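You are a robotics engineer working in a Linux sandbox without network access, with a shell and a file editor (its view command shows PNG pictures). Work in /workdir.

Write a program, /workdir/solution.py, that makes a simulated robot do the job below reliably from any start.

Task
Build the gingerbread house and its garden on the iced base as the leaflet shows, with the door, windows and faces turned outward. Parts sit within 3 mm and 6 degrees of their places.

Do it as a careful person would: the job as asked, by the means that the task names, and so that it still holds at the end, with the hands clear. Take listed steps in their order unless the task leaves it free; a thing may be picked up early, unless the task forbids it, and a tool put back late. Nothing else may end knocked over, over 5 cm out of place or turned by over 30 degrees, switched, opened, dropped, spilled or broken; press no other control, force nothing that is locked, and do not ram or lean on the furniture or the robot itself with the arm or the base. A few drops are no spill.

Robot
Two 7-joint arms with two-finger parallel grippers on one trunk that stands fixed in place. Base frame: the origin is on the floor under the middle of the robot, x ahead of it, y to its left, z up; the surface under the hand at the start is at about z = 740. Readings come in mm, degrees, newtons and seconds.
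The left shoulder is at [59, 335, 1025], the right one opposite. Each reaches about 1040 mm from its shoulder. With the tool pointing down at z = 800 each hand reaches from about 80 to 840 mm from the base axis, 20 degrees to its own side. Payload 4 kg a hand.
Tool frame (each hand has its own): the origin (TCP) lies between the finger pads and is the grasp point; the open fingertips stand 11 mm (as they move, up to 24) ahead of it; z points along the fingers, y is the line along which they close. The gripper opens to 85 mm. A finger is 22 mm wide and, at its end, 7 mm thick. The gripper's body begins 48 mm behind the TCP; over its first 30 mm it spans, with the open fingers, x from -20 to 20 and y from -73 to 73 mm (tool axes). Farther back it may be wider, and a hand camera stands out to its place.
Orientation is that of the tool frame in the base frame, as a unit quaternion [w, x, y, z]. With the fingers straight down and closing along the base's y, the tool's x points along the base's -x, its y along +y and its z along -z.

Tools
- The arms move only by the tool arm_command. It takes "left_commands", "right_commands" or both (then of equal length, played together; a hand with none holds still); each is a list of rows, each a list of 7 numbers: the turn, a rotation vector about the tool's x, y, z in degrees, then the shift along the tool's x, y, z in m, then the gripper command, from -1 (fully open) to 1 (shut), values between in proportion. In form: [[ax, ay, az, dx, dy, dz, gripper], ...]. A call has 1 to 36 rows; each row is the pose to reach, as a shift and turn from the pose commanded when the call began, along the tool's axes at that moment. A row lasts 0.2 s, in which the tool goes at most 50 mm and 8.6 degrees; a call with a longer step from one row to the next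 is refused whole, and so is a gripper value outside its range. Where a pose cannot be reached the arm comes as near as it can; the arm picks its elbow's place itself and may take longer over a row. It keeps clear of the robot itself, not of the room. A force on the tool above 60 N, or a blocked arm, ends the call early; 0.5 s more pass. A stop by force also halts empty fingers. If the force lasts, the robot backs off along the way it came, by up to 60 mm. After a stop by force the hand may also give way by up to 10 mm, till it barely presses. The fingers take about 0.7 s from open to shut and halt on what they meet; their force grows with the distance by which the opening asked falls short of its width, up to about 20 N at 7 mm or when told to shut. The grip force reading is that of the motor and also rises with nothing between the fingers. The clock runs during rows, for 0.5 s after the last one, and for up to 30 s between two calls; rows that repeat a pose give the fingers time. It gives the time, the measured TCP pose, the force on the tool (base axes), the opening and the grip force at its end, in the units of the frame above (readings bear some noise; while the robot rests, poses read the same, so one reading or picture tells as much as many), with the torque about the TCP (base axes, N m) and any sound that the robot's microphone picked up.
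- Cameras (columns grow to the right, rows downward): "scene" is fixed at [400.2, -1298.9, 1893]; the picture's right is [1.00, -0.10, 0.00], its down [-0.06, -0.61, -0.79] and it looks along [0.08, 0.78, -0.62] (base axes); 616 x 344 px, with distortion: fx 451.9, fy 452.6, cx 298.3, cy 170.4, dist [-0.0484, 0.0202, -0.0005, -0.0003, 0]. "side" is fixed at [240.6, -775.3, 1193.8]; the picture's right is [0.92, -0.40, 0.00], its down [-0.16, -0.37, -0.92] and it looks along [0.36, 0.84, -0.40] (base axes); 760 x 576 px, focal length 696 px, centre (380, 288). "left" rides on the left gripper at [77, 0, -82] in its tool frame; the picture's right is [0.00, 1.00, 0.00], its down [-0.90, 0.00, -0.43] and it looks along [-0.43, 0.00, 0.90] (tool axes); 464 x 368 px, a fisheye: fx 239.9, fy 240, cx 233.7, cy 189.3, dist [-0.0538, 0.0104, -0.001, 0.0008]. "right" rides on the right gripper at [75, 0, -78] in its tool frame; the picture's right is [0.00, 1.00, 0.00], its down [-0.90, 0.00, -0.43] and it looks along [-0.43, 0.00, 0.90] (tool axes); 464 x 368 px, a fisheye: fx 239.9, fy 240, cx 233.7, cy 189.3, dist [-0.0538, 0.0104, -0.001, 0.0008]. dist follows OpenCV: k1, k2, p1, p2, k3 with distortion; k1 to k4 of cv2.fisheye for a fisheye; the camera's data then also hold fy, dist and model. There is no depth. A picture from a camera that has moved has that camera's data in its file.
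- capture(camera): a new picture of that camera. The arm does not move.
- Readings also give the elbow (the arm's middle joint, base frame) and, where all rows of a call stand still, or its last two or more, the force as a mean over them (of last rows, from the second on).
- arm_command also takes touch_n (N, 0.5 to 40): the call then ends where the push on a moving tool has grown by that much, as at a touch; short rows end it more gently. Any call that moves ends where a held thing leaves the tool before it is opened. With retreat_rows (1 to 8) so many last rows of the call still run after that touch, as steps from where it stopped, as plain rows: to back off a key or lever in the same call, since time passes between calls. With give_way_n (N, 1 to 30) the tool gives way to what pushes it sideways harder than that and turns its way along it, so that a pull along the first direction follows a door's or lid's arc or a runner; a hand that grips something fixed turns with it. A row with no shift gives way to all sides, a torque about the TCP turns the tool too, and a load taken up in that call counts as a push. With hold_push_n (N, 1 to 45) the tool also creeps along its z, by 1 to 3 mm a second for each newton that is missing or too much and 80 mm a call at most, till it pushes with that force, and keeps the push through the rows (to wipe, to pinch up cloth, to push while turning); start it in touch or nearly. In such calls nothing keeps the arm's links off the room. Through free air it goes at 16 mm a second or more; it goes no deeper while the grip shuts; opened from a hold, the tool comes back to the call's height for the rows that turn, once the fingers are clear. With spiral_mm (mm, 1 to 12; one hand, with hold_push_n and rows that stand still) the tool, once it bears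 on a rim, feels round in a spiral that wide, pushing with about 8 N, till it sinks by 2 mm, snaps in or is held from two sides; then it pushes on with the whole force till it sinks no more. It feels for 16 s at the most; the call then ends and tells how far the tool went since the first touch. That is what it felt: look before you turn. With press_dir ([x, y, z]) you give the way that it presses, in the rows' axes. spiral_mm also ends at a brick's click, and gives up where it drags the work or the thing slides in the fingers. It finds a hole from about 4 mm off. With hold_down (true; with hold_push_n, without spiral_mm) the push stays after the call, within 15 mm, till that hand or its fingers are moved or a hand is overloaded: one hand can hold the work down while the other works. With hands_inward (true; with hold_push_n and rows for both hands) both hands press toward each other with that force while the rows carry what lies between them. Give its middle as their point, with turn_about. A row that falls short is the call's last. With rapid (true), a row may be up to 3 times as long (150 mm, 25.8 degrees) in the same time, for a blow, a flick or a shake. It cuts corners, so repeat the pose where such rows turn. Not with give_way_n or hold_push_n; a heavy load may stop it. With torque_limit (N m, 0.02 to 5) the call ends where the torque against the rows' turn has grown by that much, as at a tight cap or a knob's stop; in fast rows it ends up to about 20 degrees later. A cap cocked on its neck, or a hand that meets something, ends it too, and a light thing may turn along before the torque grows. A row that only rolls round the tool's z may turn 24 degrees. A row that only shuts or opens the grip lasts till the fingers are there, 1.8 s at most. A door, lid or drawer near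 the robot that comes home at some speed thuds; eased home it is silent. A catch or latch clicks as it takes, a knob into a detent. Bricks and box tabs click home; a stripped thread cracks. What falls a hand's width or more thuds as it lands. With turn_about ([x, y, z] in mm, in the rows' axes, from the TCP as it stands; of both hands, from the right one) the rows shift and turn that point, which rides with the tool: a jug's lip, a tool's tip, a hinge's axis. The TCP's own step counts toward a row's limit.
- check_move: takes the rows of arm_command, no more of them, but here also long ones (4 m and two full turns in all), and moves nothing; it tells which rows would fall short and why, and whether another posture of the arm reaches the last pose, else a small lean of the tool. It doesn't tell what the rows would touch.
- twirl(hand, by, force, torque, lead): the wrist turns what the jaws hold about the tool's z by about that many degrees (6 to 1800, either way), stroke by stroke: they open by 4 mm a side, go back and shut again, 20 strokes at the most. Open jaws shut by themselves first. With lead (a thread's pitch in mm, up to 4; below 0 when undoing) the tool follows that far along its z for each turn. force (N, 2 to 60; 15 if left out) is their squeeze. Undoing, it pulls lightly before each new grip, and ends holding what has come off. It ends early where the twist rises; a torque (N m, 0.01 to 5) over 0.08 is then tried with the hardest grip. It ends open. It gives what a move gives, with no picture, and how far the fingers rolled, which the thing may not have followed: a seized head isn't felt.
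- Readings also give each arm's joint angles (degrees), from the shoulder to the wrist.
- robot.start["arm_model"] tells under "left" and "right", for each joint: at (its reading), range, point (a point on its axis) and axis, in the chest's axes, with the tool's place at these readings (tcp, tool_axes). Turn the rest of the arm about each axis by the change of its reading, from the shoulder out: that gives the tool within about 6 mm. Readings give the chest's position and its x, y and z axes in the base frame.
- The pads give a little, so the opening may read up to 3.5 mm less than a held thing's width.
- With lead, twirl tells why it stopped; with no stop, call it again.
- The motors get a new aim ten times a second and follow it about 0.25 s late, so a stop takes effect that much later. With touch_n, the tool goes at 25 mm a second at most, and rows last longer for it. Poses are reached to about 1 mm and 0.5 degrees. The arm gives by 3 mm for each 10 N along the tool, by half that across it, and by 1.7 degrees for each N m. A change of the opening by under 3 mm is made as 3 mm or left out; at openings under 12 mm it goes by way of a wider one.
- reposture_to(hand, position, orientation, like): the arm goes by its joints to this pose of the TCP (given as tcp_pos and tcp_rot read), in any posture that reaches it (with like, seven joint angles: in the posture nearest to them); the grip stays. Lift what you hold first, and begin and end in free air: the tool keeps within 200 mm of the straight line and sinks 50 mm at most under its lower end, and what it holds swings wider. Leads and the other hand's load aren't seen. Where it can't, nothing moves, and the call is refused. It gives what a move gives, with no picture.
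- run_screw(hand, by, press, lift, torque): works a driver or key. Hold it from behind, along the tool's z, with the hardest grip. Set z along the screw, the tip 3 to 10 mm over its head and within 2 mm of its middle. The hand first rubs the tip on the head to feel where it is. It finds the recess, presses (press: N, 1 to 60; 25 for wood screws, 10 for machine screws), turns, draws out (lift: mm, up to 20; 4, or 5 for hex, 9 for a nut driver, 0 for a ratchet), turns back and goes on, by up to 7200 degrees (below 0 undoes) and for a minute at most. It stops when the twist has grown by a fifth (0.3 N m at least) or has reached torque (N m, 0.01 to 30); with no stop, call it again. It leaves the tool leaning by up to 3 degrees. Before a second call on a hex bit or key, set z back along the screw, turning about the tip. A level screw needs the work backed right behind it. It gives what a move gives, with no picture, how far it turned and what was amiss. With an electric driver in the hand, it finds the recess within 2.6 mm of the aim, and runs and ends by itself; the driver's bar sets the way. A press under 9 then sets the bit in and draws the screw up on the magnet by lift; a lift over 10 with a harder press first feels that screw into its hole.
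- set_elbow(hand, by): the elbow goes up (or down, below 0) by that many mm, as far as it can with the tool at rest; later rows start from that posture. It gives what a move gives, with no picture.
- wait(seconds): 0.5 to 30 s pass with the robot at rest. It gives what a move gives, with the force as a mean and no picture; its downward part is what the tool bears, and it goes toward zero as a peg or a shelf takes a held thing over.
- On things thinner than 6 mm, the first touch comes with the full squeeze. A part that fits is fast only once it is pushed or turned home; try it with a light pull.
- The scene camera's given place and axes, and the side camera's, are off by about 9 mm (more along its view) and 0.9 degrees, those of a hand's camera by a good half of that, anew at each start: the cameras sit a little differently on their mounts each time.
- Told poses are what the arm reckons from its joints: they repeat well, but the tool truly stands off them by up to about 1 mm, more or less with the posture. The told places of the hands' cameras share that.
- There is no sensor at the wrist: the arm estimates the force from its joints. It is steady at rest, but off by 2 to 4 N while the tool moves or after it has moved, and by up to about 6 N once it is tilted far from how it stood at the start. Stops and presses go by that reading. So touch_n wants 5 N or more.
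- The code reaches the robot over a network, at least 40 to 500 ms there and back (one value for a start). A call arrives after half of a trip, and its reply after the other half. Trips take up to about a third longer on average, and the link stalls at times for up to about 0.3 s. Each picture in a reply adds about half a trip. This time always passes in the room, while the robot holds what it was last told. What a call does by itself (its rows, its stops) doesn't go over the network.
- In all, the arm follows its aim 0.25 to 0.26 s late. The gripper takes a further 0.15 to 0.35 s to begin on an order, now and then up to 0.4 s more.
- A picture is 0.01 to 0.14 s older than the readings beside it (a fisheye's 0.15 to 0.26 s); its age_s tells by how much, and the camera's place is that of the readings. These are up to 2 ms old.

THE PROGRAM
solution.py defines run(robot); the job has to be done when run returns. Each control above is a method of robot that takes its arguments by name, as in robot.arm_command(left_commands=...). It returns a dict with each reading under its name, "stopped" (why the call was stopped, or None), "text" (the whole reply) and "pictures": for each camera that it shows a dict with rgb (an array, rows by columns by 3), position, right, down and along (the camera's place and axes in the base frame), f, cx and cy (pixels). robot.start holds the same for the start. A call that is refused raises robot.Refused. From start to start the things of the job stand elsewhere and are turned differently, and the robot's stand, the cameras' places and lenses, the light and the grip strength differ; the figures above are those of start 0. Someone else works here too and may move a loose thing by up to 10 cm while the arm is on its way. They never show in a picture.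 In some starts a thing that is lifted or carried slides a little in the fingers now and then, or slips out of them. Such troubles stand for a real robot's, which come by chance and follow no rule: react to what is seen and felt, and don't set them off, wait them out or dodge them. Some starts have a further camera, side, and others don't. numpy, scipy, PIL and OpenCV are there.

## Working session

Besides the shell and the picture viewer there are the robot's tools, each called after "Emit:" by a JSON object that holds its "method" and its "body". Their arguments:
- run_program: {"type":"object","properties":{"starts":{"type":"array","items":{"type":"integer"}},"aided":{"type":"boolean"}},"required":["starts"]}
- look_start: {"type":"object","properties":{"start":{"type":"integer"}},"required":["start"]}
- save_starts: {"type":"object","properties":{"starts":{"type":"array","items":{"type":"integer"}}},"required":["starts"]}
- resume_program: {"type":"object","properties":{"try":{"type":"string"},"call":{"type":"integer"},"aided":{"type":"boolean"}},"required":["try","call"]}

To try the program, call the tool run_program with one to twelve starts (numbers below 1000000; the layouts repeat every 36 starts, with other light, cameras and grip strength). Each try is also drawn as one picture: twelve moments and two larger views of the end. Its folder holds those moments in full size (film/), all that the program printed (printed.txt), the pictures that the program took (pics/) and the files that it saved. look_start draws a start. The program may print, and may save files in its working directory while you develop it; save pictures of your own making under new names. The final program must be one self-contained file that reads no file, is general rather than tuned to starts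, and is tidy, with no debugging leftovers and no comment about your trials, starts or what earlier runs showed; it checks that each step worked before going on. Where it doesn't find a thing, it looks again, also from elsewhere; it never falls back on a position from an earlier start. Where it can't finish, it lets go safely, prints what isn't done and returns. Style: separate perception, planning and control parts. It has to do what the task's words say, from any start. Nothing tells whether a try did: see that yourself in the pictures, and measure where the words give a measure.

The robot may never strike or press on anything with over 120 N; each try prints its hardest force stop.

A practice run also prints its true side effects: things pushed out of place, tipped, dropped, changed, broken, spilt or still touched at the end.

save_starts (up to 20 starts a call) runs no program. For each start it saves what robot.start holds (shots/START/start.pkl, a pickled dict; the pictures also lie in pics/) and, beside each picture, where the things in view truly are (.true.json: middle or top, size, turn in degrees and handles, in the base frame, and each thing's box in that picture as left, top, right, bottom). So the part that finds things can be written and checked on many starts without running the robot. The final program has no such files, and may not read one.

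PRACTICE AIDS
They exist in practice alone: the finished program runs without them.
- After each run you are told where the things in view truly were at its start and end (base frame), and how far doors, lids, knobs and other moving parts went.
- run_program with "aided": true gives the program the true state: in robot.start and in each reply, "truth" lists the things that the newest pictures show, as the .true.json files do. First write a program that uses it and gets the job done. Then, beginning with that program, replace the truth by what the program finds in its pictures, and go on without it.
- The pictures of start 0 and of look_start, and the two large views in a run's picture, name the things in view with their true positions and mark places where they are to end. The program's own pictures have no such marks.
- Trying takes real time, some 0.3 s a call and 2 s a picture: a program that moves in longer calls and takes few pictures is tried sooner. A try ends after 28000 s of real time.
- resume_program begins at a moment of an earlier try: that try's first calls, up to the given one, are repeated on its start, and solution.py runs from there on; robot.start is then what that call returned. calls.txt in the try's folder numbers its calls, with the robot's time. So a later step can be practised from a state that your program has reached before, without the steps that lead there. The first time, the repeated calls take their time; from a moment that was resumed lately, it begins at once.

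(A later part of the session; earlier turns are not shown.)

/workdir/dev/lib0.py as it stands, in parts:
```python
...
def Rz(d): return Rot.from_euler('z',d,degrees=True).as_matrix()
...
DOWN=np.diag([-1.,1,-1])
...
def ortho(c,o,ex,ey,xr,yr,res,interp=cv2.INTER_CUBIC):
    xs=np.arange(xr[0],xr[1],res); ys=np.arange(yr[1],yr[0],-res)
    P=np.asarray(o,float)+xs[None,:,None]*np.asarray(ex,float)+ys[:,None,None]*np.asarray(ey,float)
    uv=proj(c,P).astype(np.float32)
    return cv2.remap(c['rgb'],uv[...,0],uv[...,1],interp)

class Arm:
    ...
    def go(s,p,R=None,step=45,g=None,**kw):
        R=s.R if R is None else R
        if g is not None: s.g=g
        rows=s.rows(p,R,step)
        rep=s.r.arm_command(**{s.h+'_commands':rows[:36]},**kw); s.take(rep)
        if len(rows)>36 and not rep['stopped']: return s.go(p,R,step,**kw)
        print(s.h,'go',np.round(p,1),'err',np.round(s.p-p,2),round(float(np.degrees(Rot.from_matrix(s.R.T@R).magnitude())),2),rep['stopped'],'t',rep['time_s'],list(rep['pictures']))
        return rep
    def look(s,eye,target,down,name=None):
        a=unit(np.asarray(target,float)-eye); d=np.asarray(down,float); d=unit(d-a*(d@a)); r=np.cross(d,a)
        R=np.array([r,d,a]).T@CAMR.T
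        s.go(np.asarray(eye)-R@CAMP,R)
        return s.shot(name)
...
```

View /workdir/v/leafA.png

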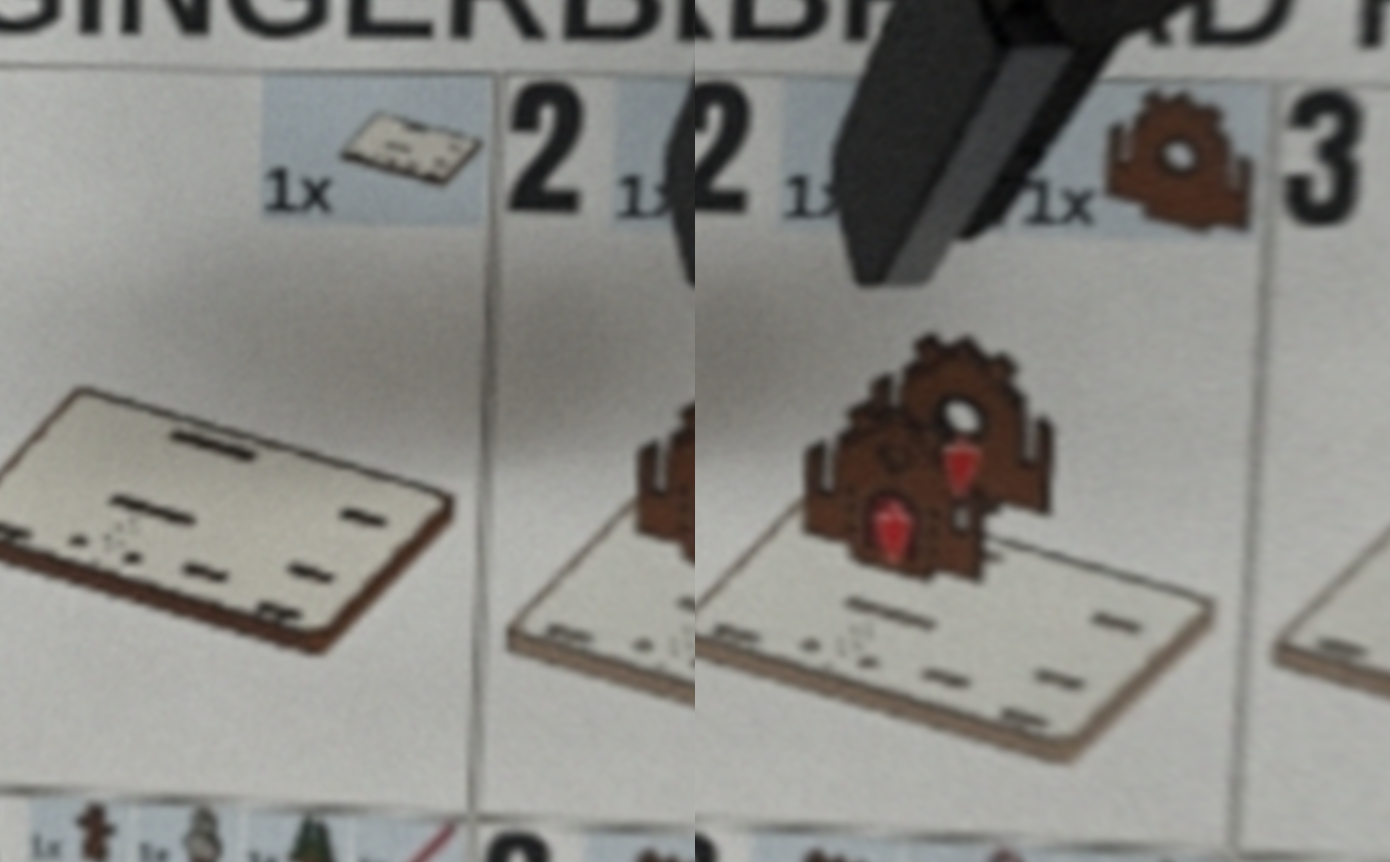

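View /workdir/v/leafB.png

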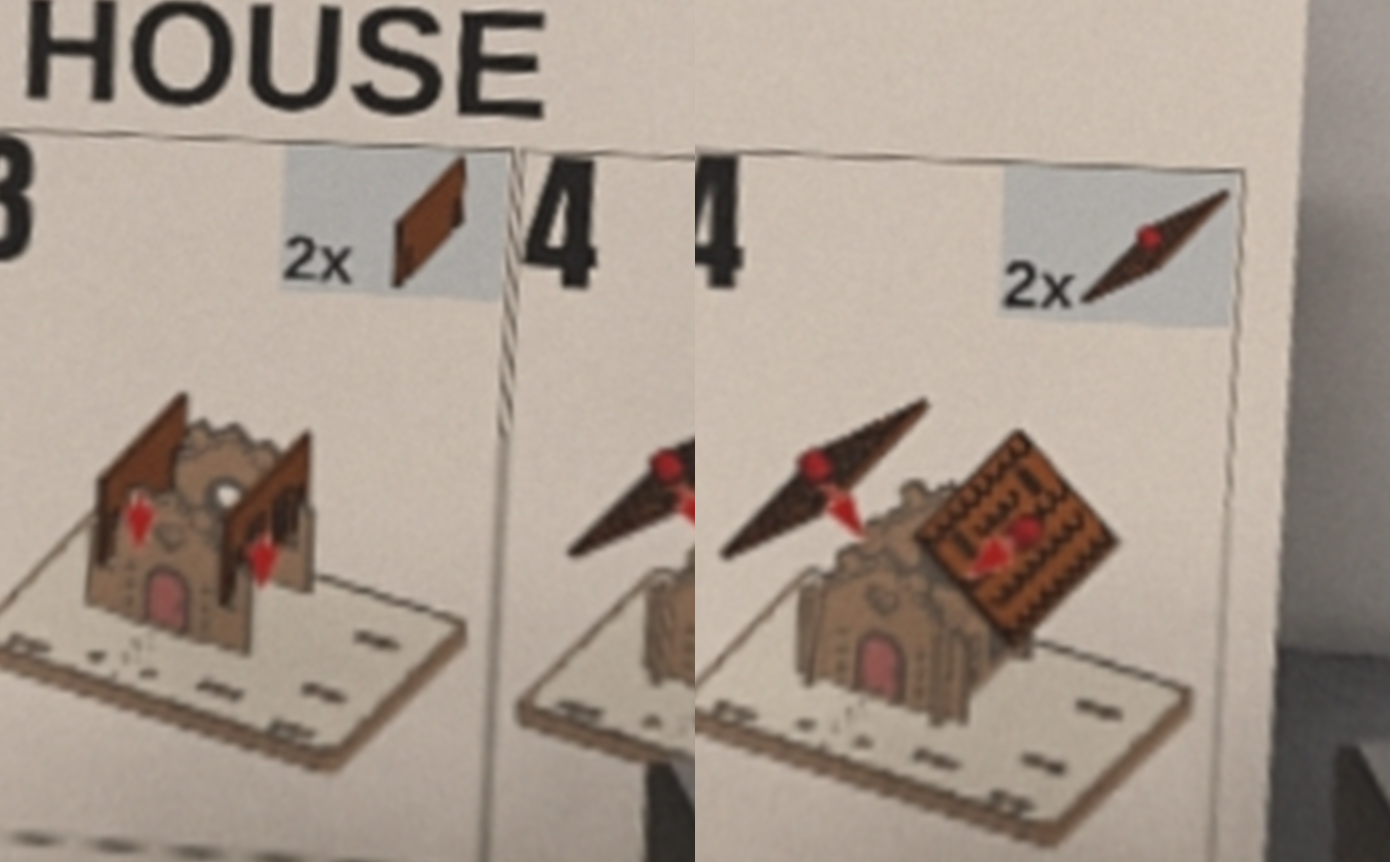

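View /workdir/v/leafC.png

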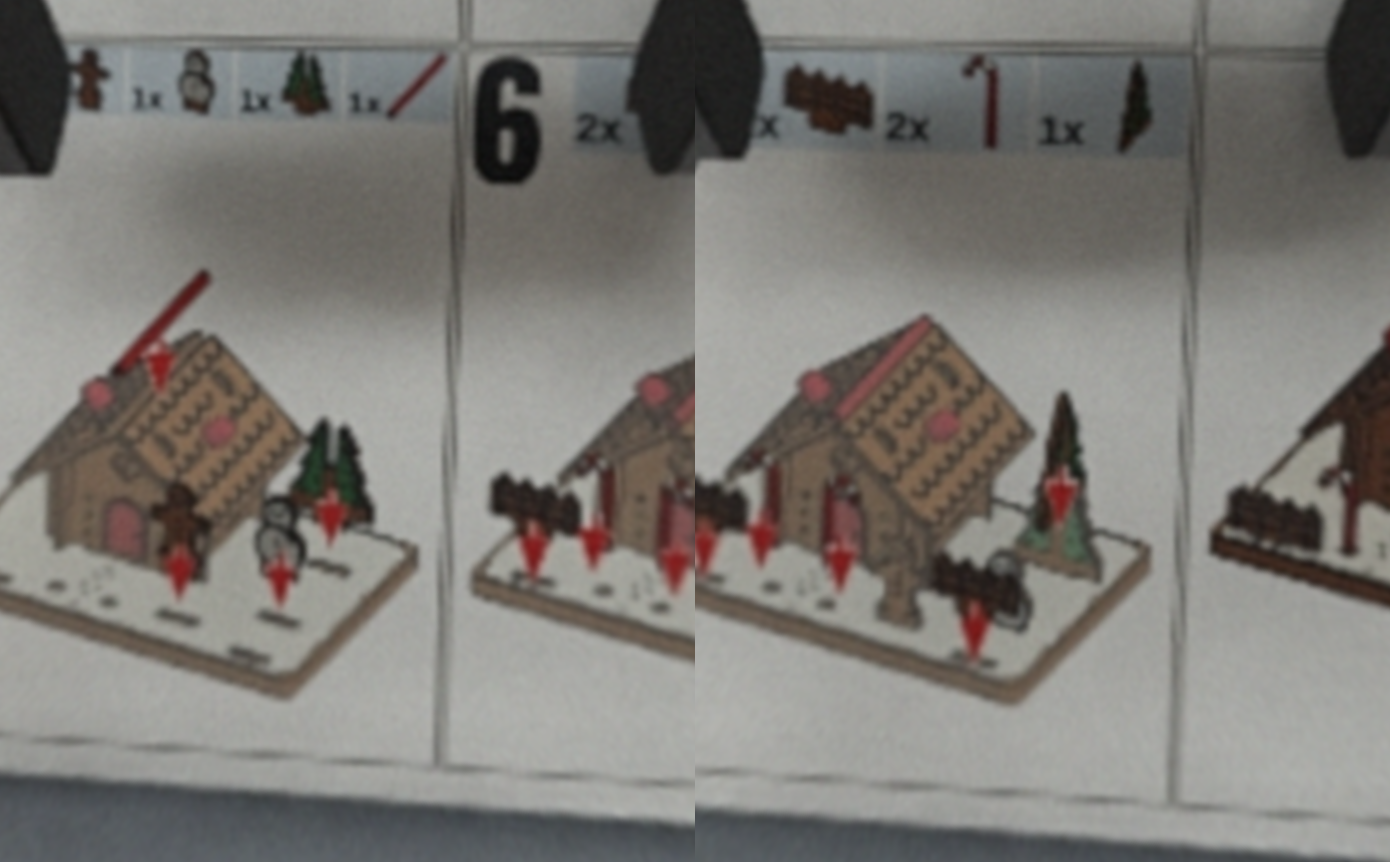

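View /workdir/v/leafD.png

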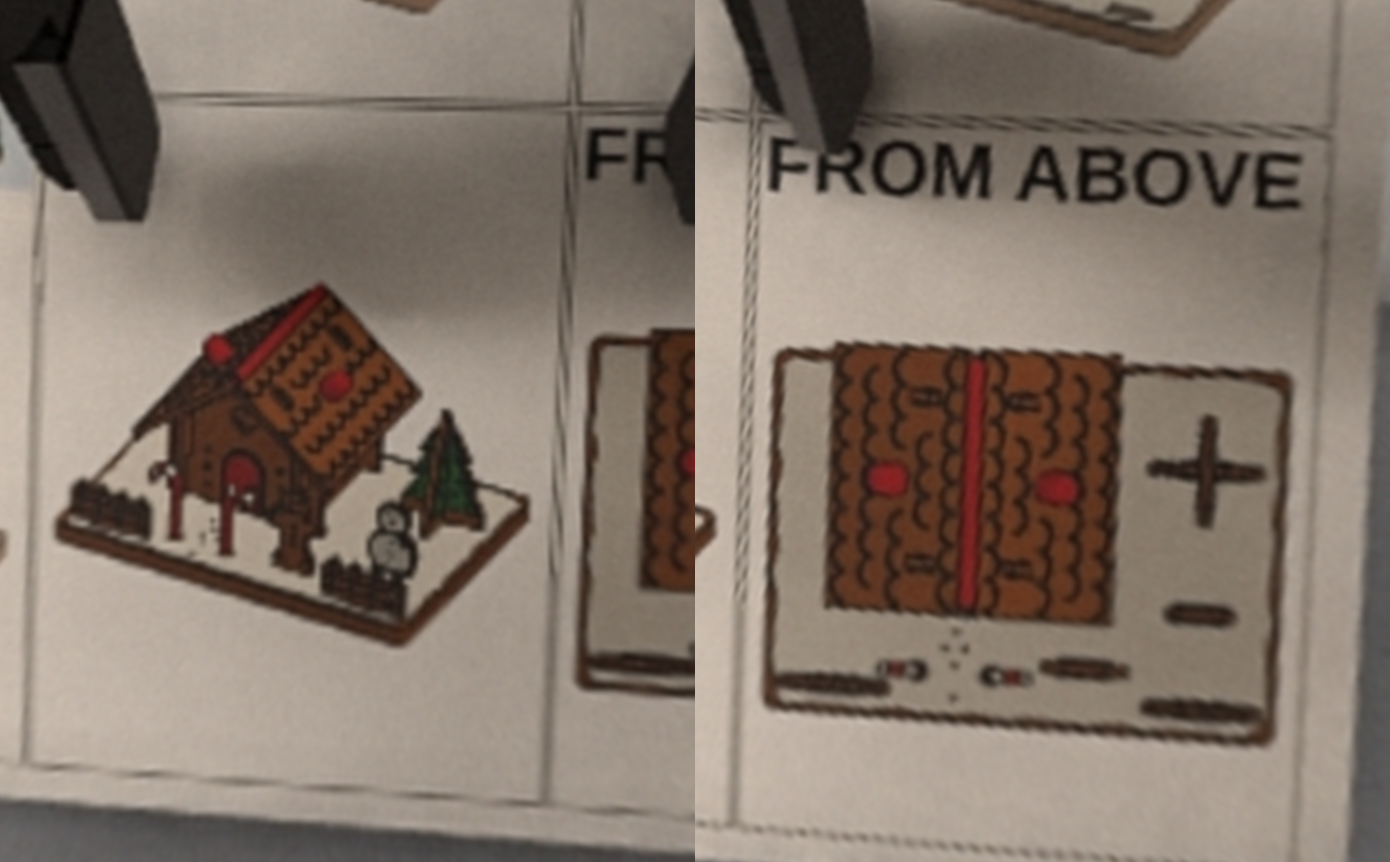

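```bash
cd /workdir; cat > dev/e2.py <<'E'
def run(robot):
    L=Arm(robot,'left'); Rr=Arm(robot,'right')
    print([ (t['name'],t) for t in robot.start.get('truth',[])][:3])
    Rr.go([420,-330,1080])
    # base, layout 3
    b=np.array([498,71,756.])
    k=0
    for dx,dy,h in [(0,0,260),(-75,55,130),(75,55,130),(75,-55,130),(-75,-55,130)]:
        t=b+[dx,dy,0]
        L.look(t+[-0.0*h,0,h]+[10,0,0],t+[30,0,0],[1,0,0],f'base{k}'); k+=1
    t=np.array([421,347,747.])
    L.go([450,300,950],DOWN)
    L.look(t+[0,0,150],t+[30,0,0],[1,0,0],'roof0')
    L.look(t+[-110,0,110],t+[10,0,0],[1,0,0],'roof1')
    t=np.array([609,374,790.])
    L.look(t+[-130,0,110],t+[0,0,10],[1,0,0],'wall0')
    L.look(t+[-60,0,170],t+[90,0,30],[1,0,0],'wall1')
    L.look(t+[20,0,210],t+[120,0,30],[1,0,0],'wall2')
    L.go([450,330,1050],DOWN)
    t=np.array([690,-275,790.])
    Rr.look(t+[-190,0,110],t+[-50,0,10],[1,0,0],'gard0')
    Rr.look(t+[-110,0,130],t+[0,0,20],[1,0,0],'gard1')
    Rr.look(t+[-50,0,160],t+[60,0,20],[1,0,0],'gard2')
    Rr.look(t+[0,0,200],t+[30,0,20],[1,0,0],'gard3')
E
cat dev/lib0.py dev/e2.py > solution.py
```

```text
(no output)
```

Emit:
{"method": "run_program", "body": {"starts": [3], "aided": true}}

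```text
start 3: the program ran to its end; ended at 33 s after 31 calls; force stops 0; side effects: none; picture: runs/006_start3/film.png
truly, at the start (base frame, mm): iced gingerbread base middle [498.0, 71.0, 748.0], turned 169.0 degrees; gingerbread wall middle [609.0, 374.0, 783.0], turned -88.0 degrees; gingerbread wall middle [657.0, 376.0, 783.0], turned -88.0 degrees; gingerbread door gable middle [705.0, 377.0, 813.0], turned -88.0 degrees; gingerbread window gable middle [753.0, 379.0, 813.0], turned -88.0 degrees; gingerbread fence middle [618.0, -227.0, 770.0], turned -86.0 degrees; gingerbread fence middle [626.0, -331.0, 770.0], turned -86.0 degrees; gingerbread man middle [681.0, -204.0, 787.0], turned -86.0 degrees; snowman cookie middle [687.0, -279.0, 781.0], turned -86.0 degrees; forked tree cookie middle [747.0, -217.0, 790.0], turned -86.0 degrees; pointed tree cookie middle [756.0, -321.0, 794.0], turned -86.0 degrees; gingerbread roof middle [421.0, 347.0, 753.0], turned 5.0 degrees; candy cane middle [673.0, -360.0, 784.0], turned -86.0 degrees; gingerbread roof middle [371.0, -225.0, 753.0], turned 10.0 degrees; candy cane middle [713.0, -356.0, 784.0], turned -86.0 degrees; peppermint stick middle [751.0, 87.0, 745.0], turned -163.0 degrees
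truly, at the end (base frame, mm): iced gingerbread base middle [498.0, 71.0, 748.0], turned 169.0 degrees; gingerbread wall middle [609.0, 374.0, 783.0], turned -88.0 degrees; gingerbread wall middle [657.0, 376.0, 783.0], turned -88.0 degrees; gingerbread door gable middle [705.0, 377.0, 813.0], turned -88.0 degrees; gingerbread window gable middle [753.0, 379.0, 813.0], turned -88.0 degrees; gingerbread fence middle [618.0, -227.0, 770.0], turned -86.0 degrees; gingerbread fence middle [626.0, -331.0, 770.0], turned -86.0 degrees; gingerbread man middle [681.0, -204.0, 787.0], turned -86.0 degrees; snowman cookie middle [687.0, -279.0, 781.0], turned -86.0 degrees; forked tree cookie middle [747.0, -217.0, 790.0], turned -86.0 degrees; pointed tree cookie middle [756.0, -321.0, 794.0], turned -86.0 degrees; gingerbread roof middle [421.0, 347.0, 753.0], turned 5.0 degrees; candy cane middle [673.0, -360.0, 784.0], turned -86.0 degrees; gingerbread roof middle [371.0, -225.0, 753.0], turned 10.0 degrees; candy cane middle [713.0, -356.0, 784.0], turned -86.0 degrees; peppermint stick middle [751.0, 87.0, 745.0], turned -163.0 degrees
[('iced gingerbread base', {'name': 'iced gingerbread base', 'centre': [498.0, 71.0, 748.0], 'size': [300.0, 220.0, 16.0], 'yaw': 169.0, 'tilt': 0, 'foot_top_z': [740.0, 756.0]}), ('gingerbread wall', {'name': 'gingerbread wall', 'centre': [609.0, 374.0, 783.0], 'size': [136.0, 7.0, 74.0], 'yaw': -88.0, 'tilt': 0, 'foot_top_z': [746.0, 820.0]}), ('gingerbread wall', {'name': 'gingerbread wall', 'centre': [657.0, 376.0, 783.0], 'size': [136.0, 7.0, 74.0], 'yaw': -88.0, 'tilt': 0, 'foot_top_z': [746.0, 820.0]})]
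right go [ 420 -330 1080] err [-0.6 -0.4  0.6] 0.34 None t 1.2 []
left go [550.1  71.  914. ] err [0.53 0.   0.31] 0.16 None t 2.9 []
left go [482.7 126.  787.5] err [-0.49  0.5   0.53] 0.27 None t 4.6 []
left go [632.7 126.  787.5] err [ 0.21 -0.7  -0.97] 0.28 None t 6.3 []
left go [632.7  16.  787.5] err [-0.19  0.3   1.13] 0.19 None t 8.1 []
left go [482.7  16.  787.5] err [ 0.41 -0.4  -1.47] 0.16 None t 11.0 []
left go [450 300 950] err [-1.5 -0.6  0.7] 0.34 None t 13.5 []
left go [475.  347.  800.8] err [-0.74 -0.5   0.41] 0.42 None t 15.9 []
left go [411.4 347.  811.2] err [0.58 0.   0.25] 0.47 None t 18.2 []
left go [583.  374.  863.1] err [-0.29  1.4   0.93] 0.05 None t 20.0 []
left go [649.  374.  913.3] err [-0.3  -0.5  -0.04] 0.27 None t 21.4 []
left go [709.8 374.  924.8] err [ 0.1  -0.2   0.16] 0.38 None t 23.0 []
left go [ 450  330 1050] err [-1.   0.8 -0.9] 0.26 None t 25.4 []
right go [ 605.2 -275.   866.8] err [ 1.27 -0.6  -1.17] 0.41 None t 27.6 []
right go [ 678.3 -275.   869.9] err [-1.24 -0.2   0.87] 0.31 None t 29.0 []
right go [ 731.7 -275.   888.6] err [ 0.83 -0.2  -0.67] 0.19 None t 30.3 []
right go [ 740.9 -275.   892.1] err [-3.71 -0.2  -1.1 ] 9.87 None t 32.4 []
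```

```bash
cd /workdir; cat > dev/show.py <<'E'
import sys; sys.path.insert(0,'dev')
from lib0 import *
def ld(run,n): return pickle.load(open(f'runs/{run}/{n}.pkl','rb'))[0]
def grid(ims,cols):
    h=max(i.shape[0] for i in ims); w=max(i.shape[1] for i in ims)
    rows=(len(ims)+cols-1)//cols
    M=np.zeros((rows*h,cols*w,3),np.uint8)
    for k,i in enumerate(ims):
        if i.ndim==2: i=np.dstack([i]*3)
        M[k//cols*h:k//cols*h+i.shape[0],k%cols*w:k%cols*w+i.shape[1]]=i
    return M
def sv(n,im): cv2.imwrite('v/'+n+'.png',np.ascontiguousarray(im[...,::-1] if im.ndim==3 else im))
def up(im,s): return cv2.resize(im,None,fx=s,fy=s,interpolation=cv2.INTER_CUBIC)
E
python3 -c "
from dev.show import *
r='006_start3'
sv('a',grid([up(ld(r,n)['rgb'][::-1,::-1],1.3) for n in ['base0','base1','roof0','roof1','wall0','wall1','wall2','gard0','gard1']],3))
"
```

```text
(no output)
```

View /workdir/v/a.png

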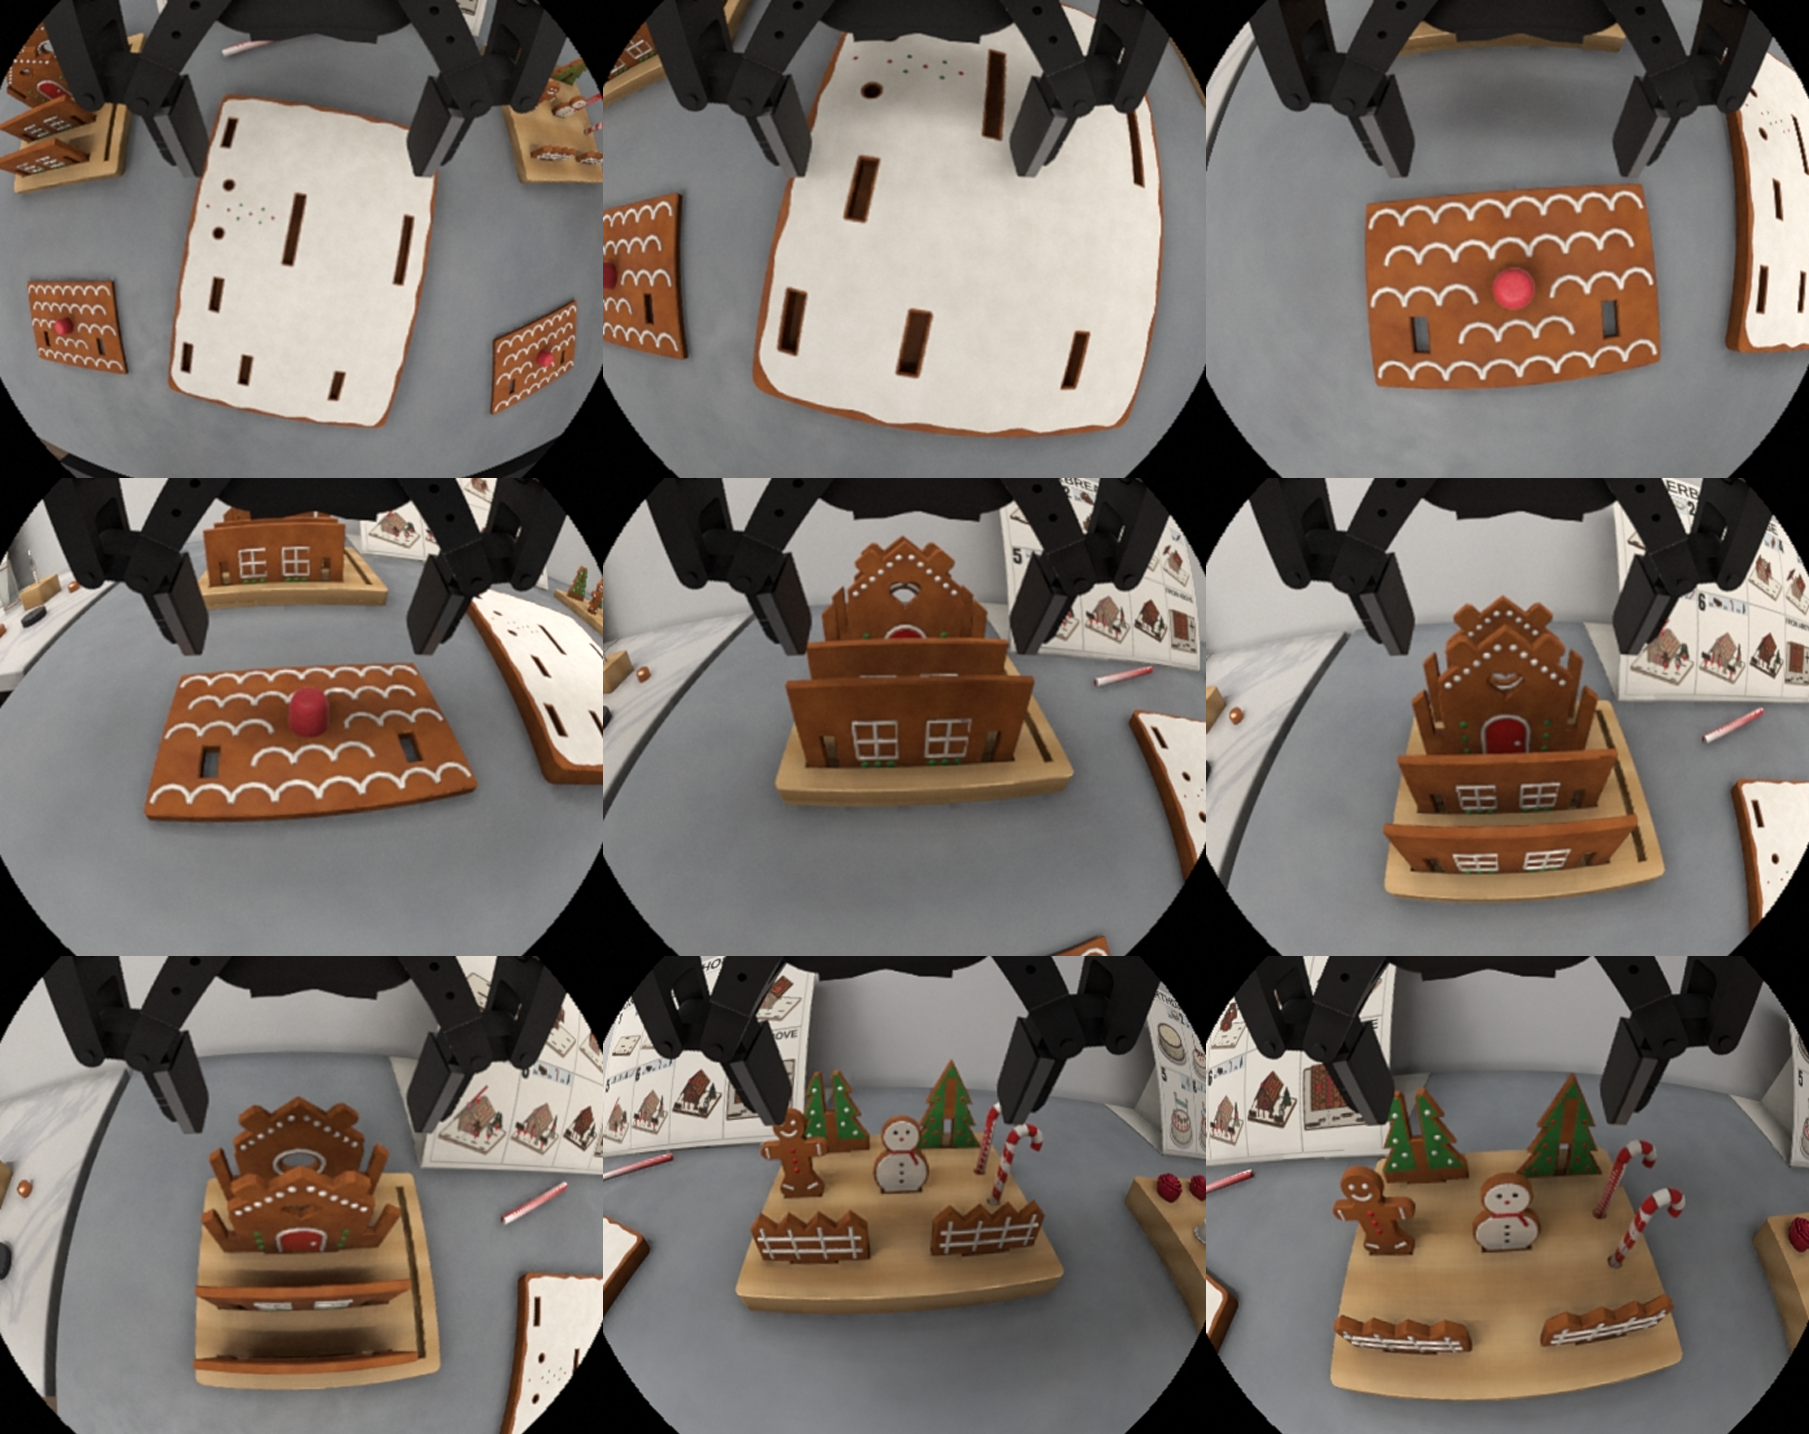

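View /workdir/runs/006_start3/film.png

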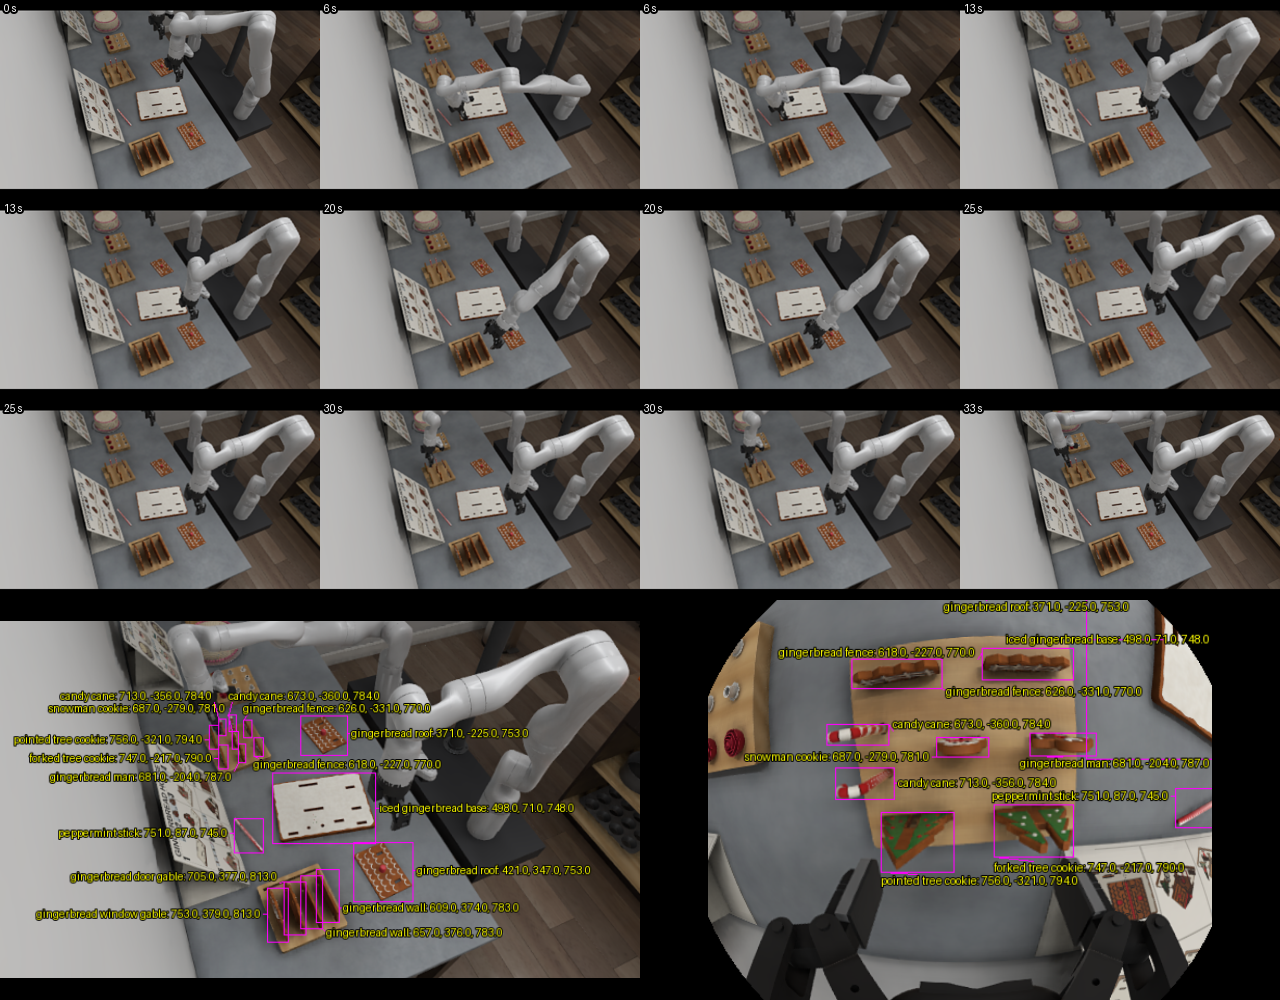

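```bash
cd /workdir; cat >> dev/show.py <<'E'
def gridlines(im,xr,yr,res,step=10,lab=20):
    im=np.ascontiguousarray(im.copy()); o=im.copy()
    for x in np.arange(math.ceil(xr[0]/step)*step,xr[1],step):
        u=int(round((x-xr[0])/res)); cv2.line(o,(u,0),(u,im.shape[0]),(0,255,255),1)
    for y in np.arange(math.ceil(yr[0]/step)*step,yr[1],step):
        v=int(round((yr[1]-y)/res)); cv2.line(o,(0,v),(im.shape[1],v),(0,255,255),1)
    im=cv2.addWeighted(im,0.75,o,0.25,0)
    for x in np.arange(math.ceil(xr[0]/lab)*lab,xr[1],lab):
        cv2.putText(im,str(int(x)),(int((x-xr[0])/res)-8,10),0,0.38,(255,255,0),1)
    for y in np.arange(math.ceil(yr[0]/lab)*lab,yr[1],lab):
        cv2.putText(im,str(int(y)),(0,int((yr[1]-y)/res)+4),0,0.38,(255,255,0),1)
    return im
E
python3 -c "
from dev.show import *
r='006_start3'
R=Rz(169); xr=(-160,160); yr=(-120,120)
im=ortho(ld(r,'base0'),[498,71,756],R[:,0],R[:,1],xr,yr,0.25)
sv('a',gridlines(im,xr,yr,0.25))
"
```

```text
(no output)
```

View /workdir/v/a.png

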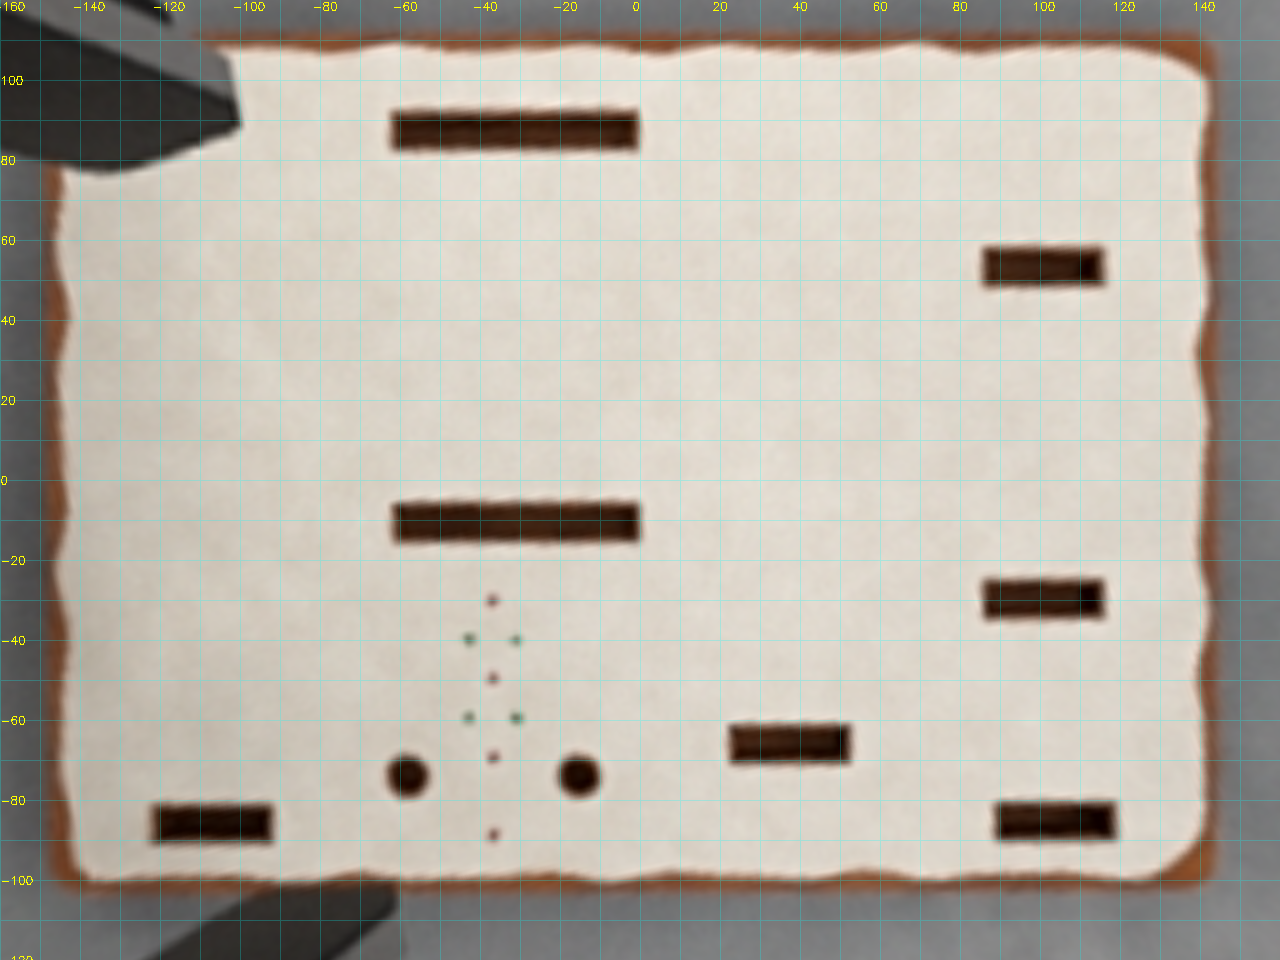

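```bash
cd /workdir; cat > dev/truth.py <<'E'
import json,glob,pickle
import numpy as np
def truth(s):
    T={}
    for f in sorted(glob.glob(f'/workdir/shots/{s}/pics/*.true.json')):
        for t in json.load(open(f))['things']:
            T[(t['name'],tuple(t['centre']))]=t
    return [T[k] for k in sorted(T)]
def named(T,n): return [t for t in T if n in t['name']]
E
python3 -c "
from dev.truth import *
from dev.lib0 import *
for s in range(36):
    T=truth(s); d=pickle.load(open(f'shots/{s}/start.pkl','rb'))
    o=[]
    g=named(T,'window gable')[0]; c=np.array(g['centre']); R=Rz(g['yaw'])
    o.append(('WG',c[:2].tolist(),g['yaw'],round(np.hypot(c[0]-59,c[1]-335))))
    rel=[ (R.T@(np.array(t['centre'])-c))[:2].round().tolist() for t in named(T,'wall')+named(T,'door') if 'rack' not in t['name']]
    g=named(T,'forked')[0]; c=np.array(g['centre']); R=Rz(g['yaw'])
    p=named(T,'pointed')[0]['centre']
    o.append(('FT',c[:2].tolist(),g['yaw'],round(np.hypot(c[0]-59,c[1]+335)),round(np.hypot(p[0]-59,p[1]+335))))
    rel2=[ (R.T@(np.array(t['centre'])-c))[:2].round().tolist() for n in ['d man','snowman','pointed'] for t in named(T,n)]
    print(s,o,rel if s<3 else '',rel2 if s%6==0 else '',d['chest position'],named(T,'base')[0]['foot_top_z'][0])
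"
```

```text
0 [('WG', [756.0, 361.0], -87.0, 697), ('FT', [750.0, -191.0], -93.0, 706, 686)] [[-1.0, -144.0], [-0.0, -96.0], [-1.0, -48.0]] [[-18.0, -65.0], [56.0, -65.0], [104.0, -1.0]] [0.1, 0.0, 1024.9] 740.0
1 [('WG', [769.0, 242.0], -90.0, 716), ('FT', [730.0, -265.0], -83.0, 675, 685)] [[-0.0, -144.0], [-0.0, -96.0], [-0.0, -48.0]]  [0.2, -0.0, 1024.8] 740.0
2 [('WG', [760.0, 427.0], -95.0, 707), ('FT', [753.0, -157.0], -92.0, 716, 695)] [[1.0, -144.0], [0.0, -95.0], [0.0, -47.0]]  [-0.0, 0.1, 1024.8] 740.0
3 [('WG', [753.0, 379.0], -88.0, 695), ('FT', [747.0, -217.0], -86.0, 698, 697)]   [-0.1, -0.1, 1024.8] 740.0
4 [('WG', [801.0, 338.0], -86.0, 742), ('FT', [766.0, -159.0], -75.0, 729, 737)]   [-0.1, 0.1, 1024.7] 740.0
5 [('WG', [780.0, 376.0], -97.0, 722), ('FT', [800.0, -246.0], -95.0, 746, 732)]   [0.1, -0.1, 1024.6] 740.0
6 [('WG', [800.0, 418.0], -85.0, 746), ('FT', [800.0, -195.0], -91.0, 754, 740)]  [[-19.0, -65.0], [56.0, -65.0], [104.0, -0.0]] [-0.0, -0.1, 1024.8] 740.0
7 [('WG', [760.0, 300.0], -92.0, 702), ('FT', [793.0, -305.0], -97.0, 735, 726)]   [-0.1, -0.1, 1024.8] 740.0
8 [('WG', [769.0, 342.0], -90.0, 710), ('FT', [746.0, -210.0], -85.0, 698, 696)]   [-0.1, 0.2, 1024.8] 740.0
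9 [('WG', [763.0, 382.0], -87.0, 706), ('FT', [766.0, -229.0], -77.0, 715, 730)]   [-0.1, 0.2, 1024.9] 740.0
10 [('WG', [748.0, 421.0], -82.0, 694), ('FT', [741.0, -164.0], -107.0, 703, 656)]   [-0.0, -0.1, 1024.8] 740.0
11 [('WG', [845.0, 338.0], -88.0, 786), ('FT', [784.0, -302.0], -109.0, 726, 694)]   [0.1, 0.1, 1024.9] 740.0
12 [('WG', [742.0, 380.0], -92.0, 684), ('FT', [747.0, -185.0], -83.0, 704, 703)]  [[-18.0, -65.0], [56.0, -65.0], [104.0, 0.0]] [-0.1, 0.2, 1024.9] 740.0
13 [('WG', [769.0, 342.0], -90.0, 710), ('FT', [764.0, -240.0], -87.0, 711, 710)]   [0.1, -0.0, 1024.8] 740.0
14 [('WG', [805.0, 332.0], -91.0, 746), ('FT', [789.0, -299.0], -83.0, 731, 745)]   [-0.0, -0.0, 1024.7] 740.0
15 [('WG', [746.0, 373.0], -89.0, 688), ('FT', [762.0, -203.0], -90.0, 715, 704)]   [-0.1, -0.1, 1024.8] 740.0
16 [('WG', [772.0, 380.0], -89.0, 714), ('FT', [757.0, -257.0], -91.0, 702, 696)]   [0.1, -0.0, 1024.8] 740.0
17 [('WG', [764.0, 389.0], -88.0, 707), ('FT', [767.0, -229.0], -74.0, 716, 736)]   [0.1, -0.1, 1024.9] 740.0
18 [('WG', [807.0, 309.0], -95.0, 748), ('FT', [798.0, -228.0], -98.0, 747, 725)]  [[-18.0, -64.0], [57.0, -65.0], [104.0, 0.0]] [-0.1, -0.0, 1024.8] 740.0
19 [('WG', [711.0, 390.0], -92.0, 654), ('FT', [804.0, -240.0], -93.0, 751, 739)]   [-0.0, -0.0, 1024.8] 740.0
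20 [('WG', [769.0, 292.0], -90.0, 711), ('FT', [762.0, -253.0], -90.0, 708, 703)]   [-0.0, 0.0, 1024.7] 740.0
21 [('WG', [790.0, 337.0], -92.0, 731), ('FT', [799.0, -226.0], -87.0, 748, 745)]   [-0.1, -0.1, 1024.7] 740.0
22 [('WG', [763.0, 297.0], -91.0, 705), ('FT', [763.0, -273.0], -85.0, 707, 714)]   [0.1, -0.2, 1024.7] 740.0
23 [('WG', [800.0, 427.0], -98.0, 747), ('FT', [807.0, -129.0], -94.0, 776, 748)]   [0.1, -0.1, 1024.8] 740.0
24 [('WG', [788.0, 393.0], -84.0, 731), ('FT', [717.0, -245.0], -80.0, 664, 676)]  [[-19.0, -65.0], [57.0, -65.0], [104.0, 0.0]] [0.0, -0.0, 1025.1] 740.0
25 [('WG', [803.0, 472.0], -94.0, 757), ('FT', [802.0, -116.0], -87.0, 775, 758)]   [0.2, -0.1, 1024.8] 740.0
26 [('WG', [766.0, 332.0], -91.0, 707), ('FT', [744.0, -240.0], -89.0, 692, 686)]   [-0.0, 0.0, 1025.0] 740.0
27 [('WG', [819.0, 392.0], -90.0, 762), ('FT', [732.0, -166.0], -61.0, 694, 727)]   [-0.0, 0.1, 1025.0] 740.0
28 [('WG', [801.0, 206.0], -93.0, 753), ('FT', [812.0, -303.0], -90.0, 754, 756)]   [-0.0, 0.1, 1024.8] 740.0
29 [('WG', [715.0, 381.0], -75.0, 658), ('FT', [711.0, -223.0], -70.0, 662, 688)]   [0.2, 0.1, 1024.7] 740.0
30 [('WG', [749.0, 392.0], -93.0, 692), ('FT', [807.0, -184.0], -92.0, 763, 746)]  [[-18.0, -65.0], [57.0, -64.0], [104.0, 1.0]] [-0.0, -0.1, 1024.9] 740.0
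31 [('WG', [797.0, 329.0], -91.0, 738), ('FT', [794.0, -295.0], -95.0, 736, 729)]   [0.1, -0.1, 1024.8] 740.0
32 [('WG', [790.0, 372.0], -98.0, 732), ('FT', [760.0, -237.0], -80.0, 708, 720)]   [0.1, -0.2, 1024.7] 740.0
33 [('WG', [772.0, 386.0], -86.0, 715), ('FT', [751.0, -211.0], -92.0, 703, 688)]   [-0.0, 0.1, 1024.6] 740.0
34 [('WG', [746.0, 324.0], -105.0, 687), ('FT', [778.0, -245.0], -94.0, 725, 711)]   [0.1, -0.0, 1024.7] 740.0
35 [('WG', [744.0, 341.0], -82.0, 685), ('FT', [786.0, -238.0], -85.0, 733, 737)]   [0.1, -0.2, 1024.8] 740.0
```

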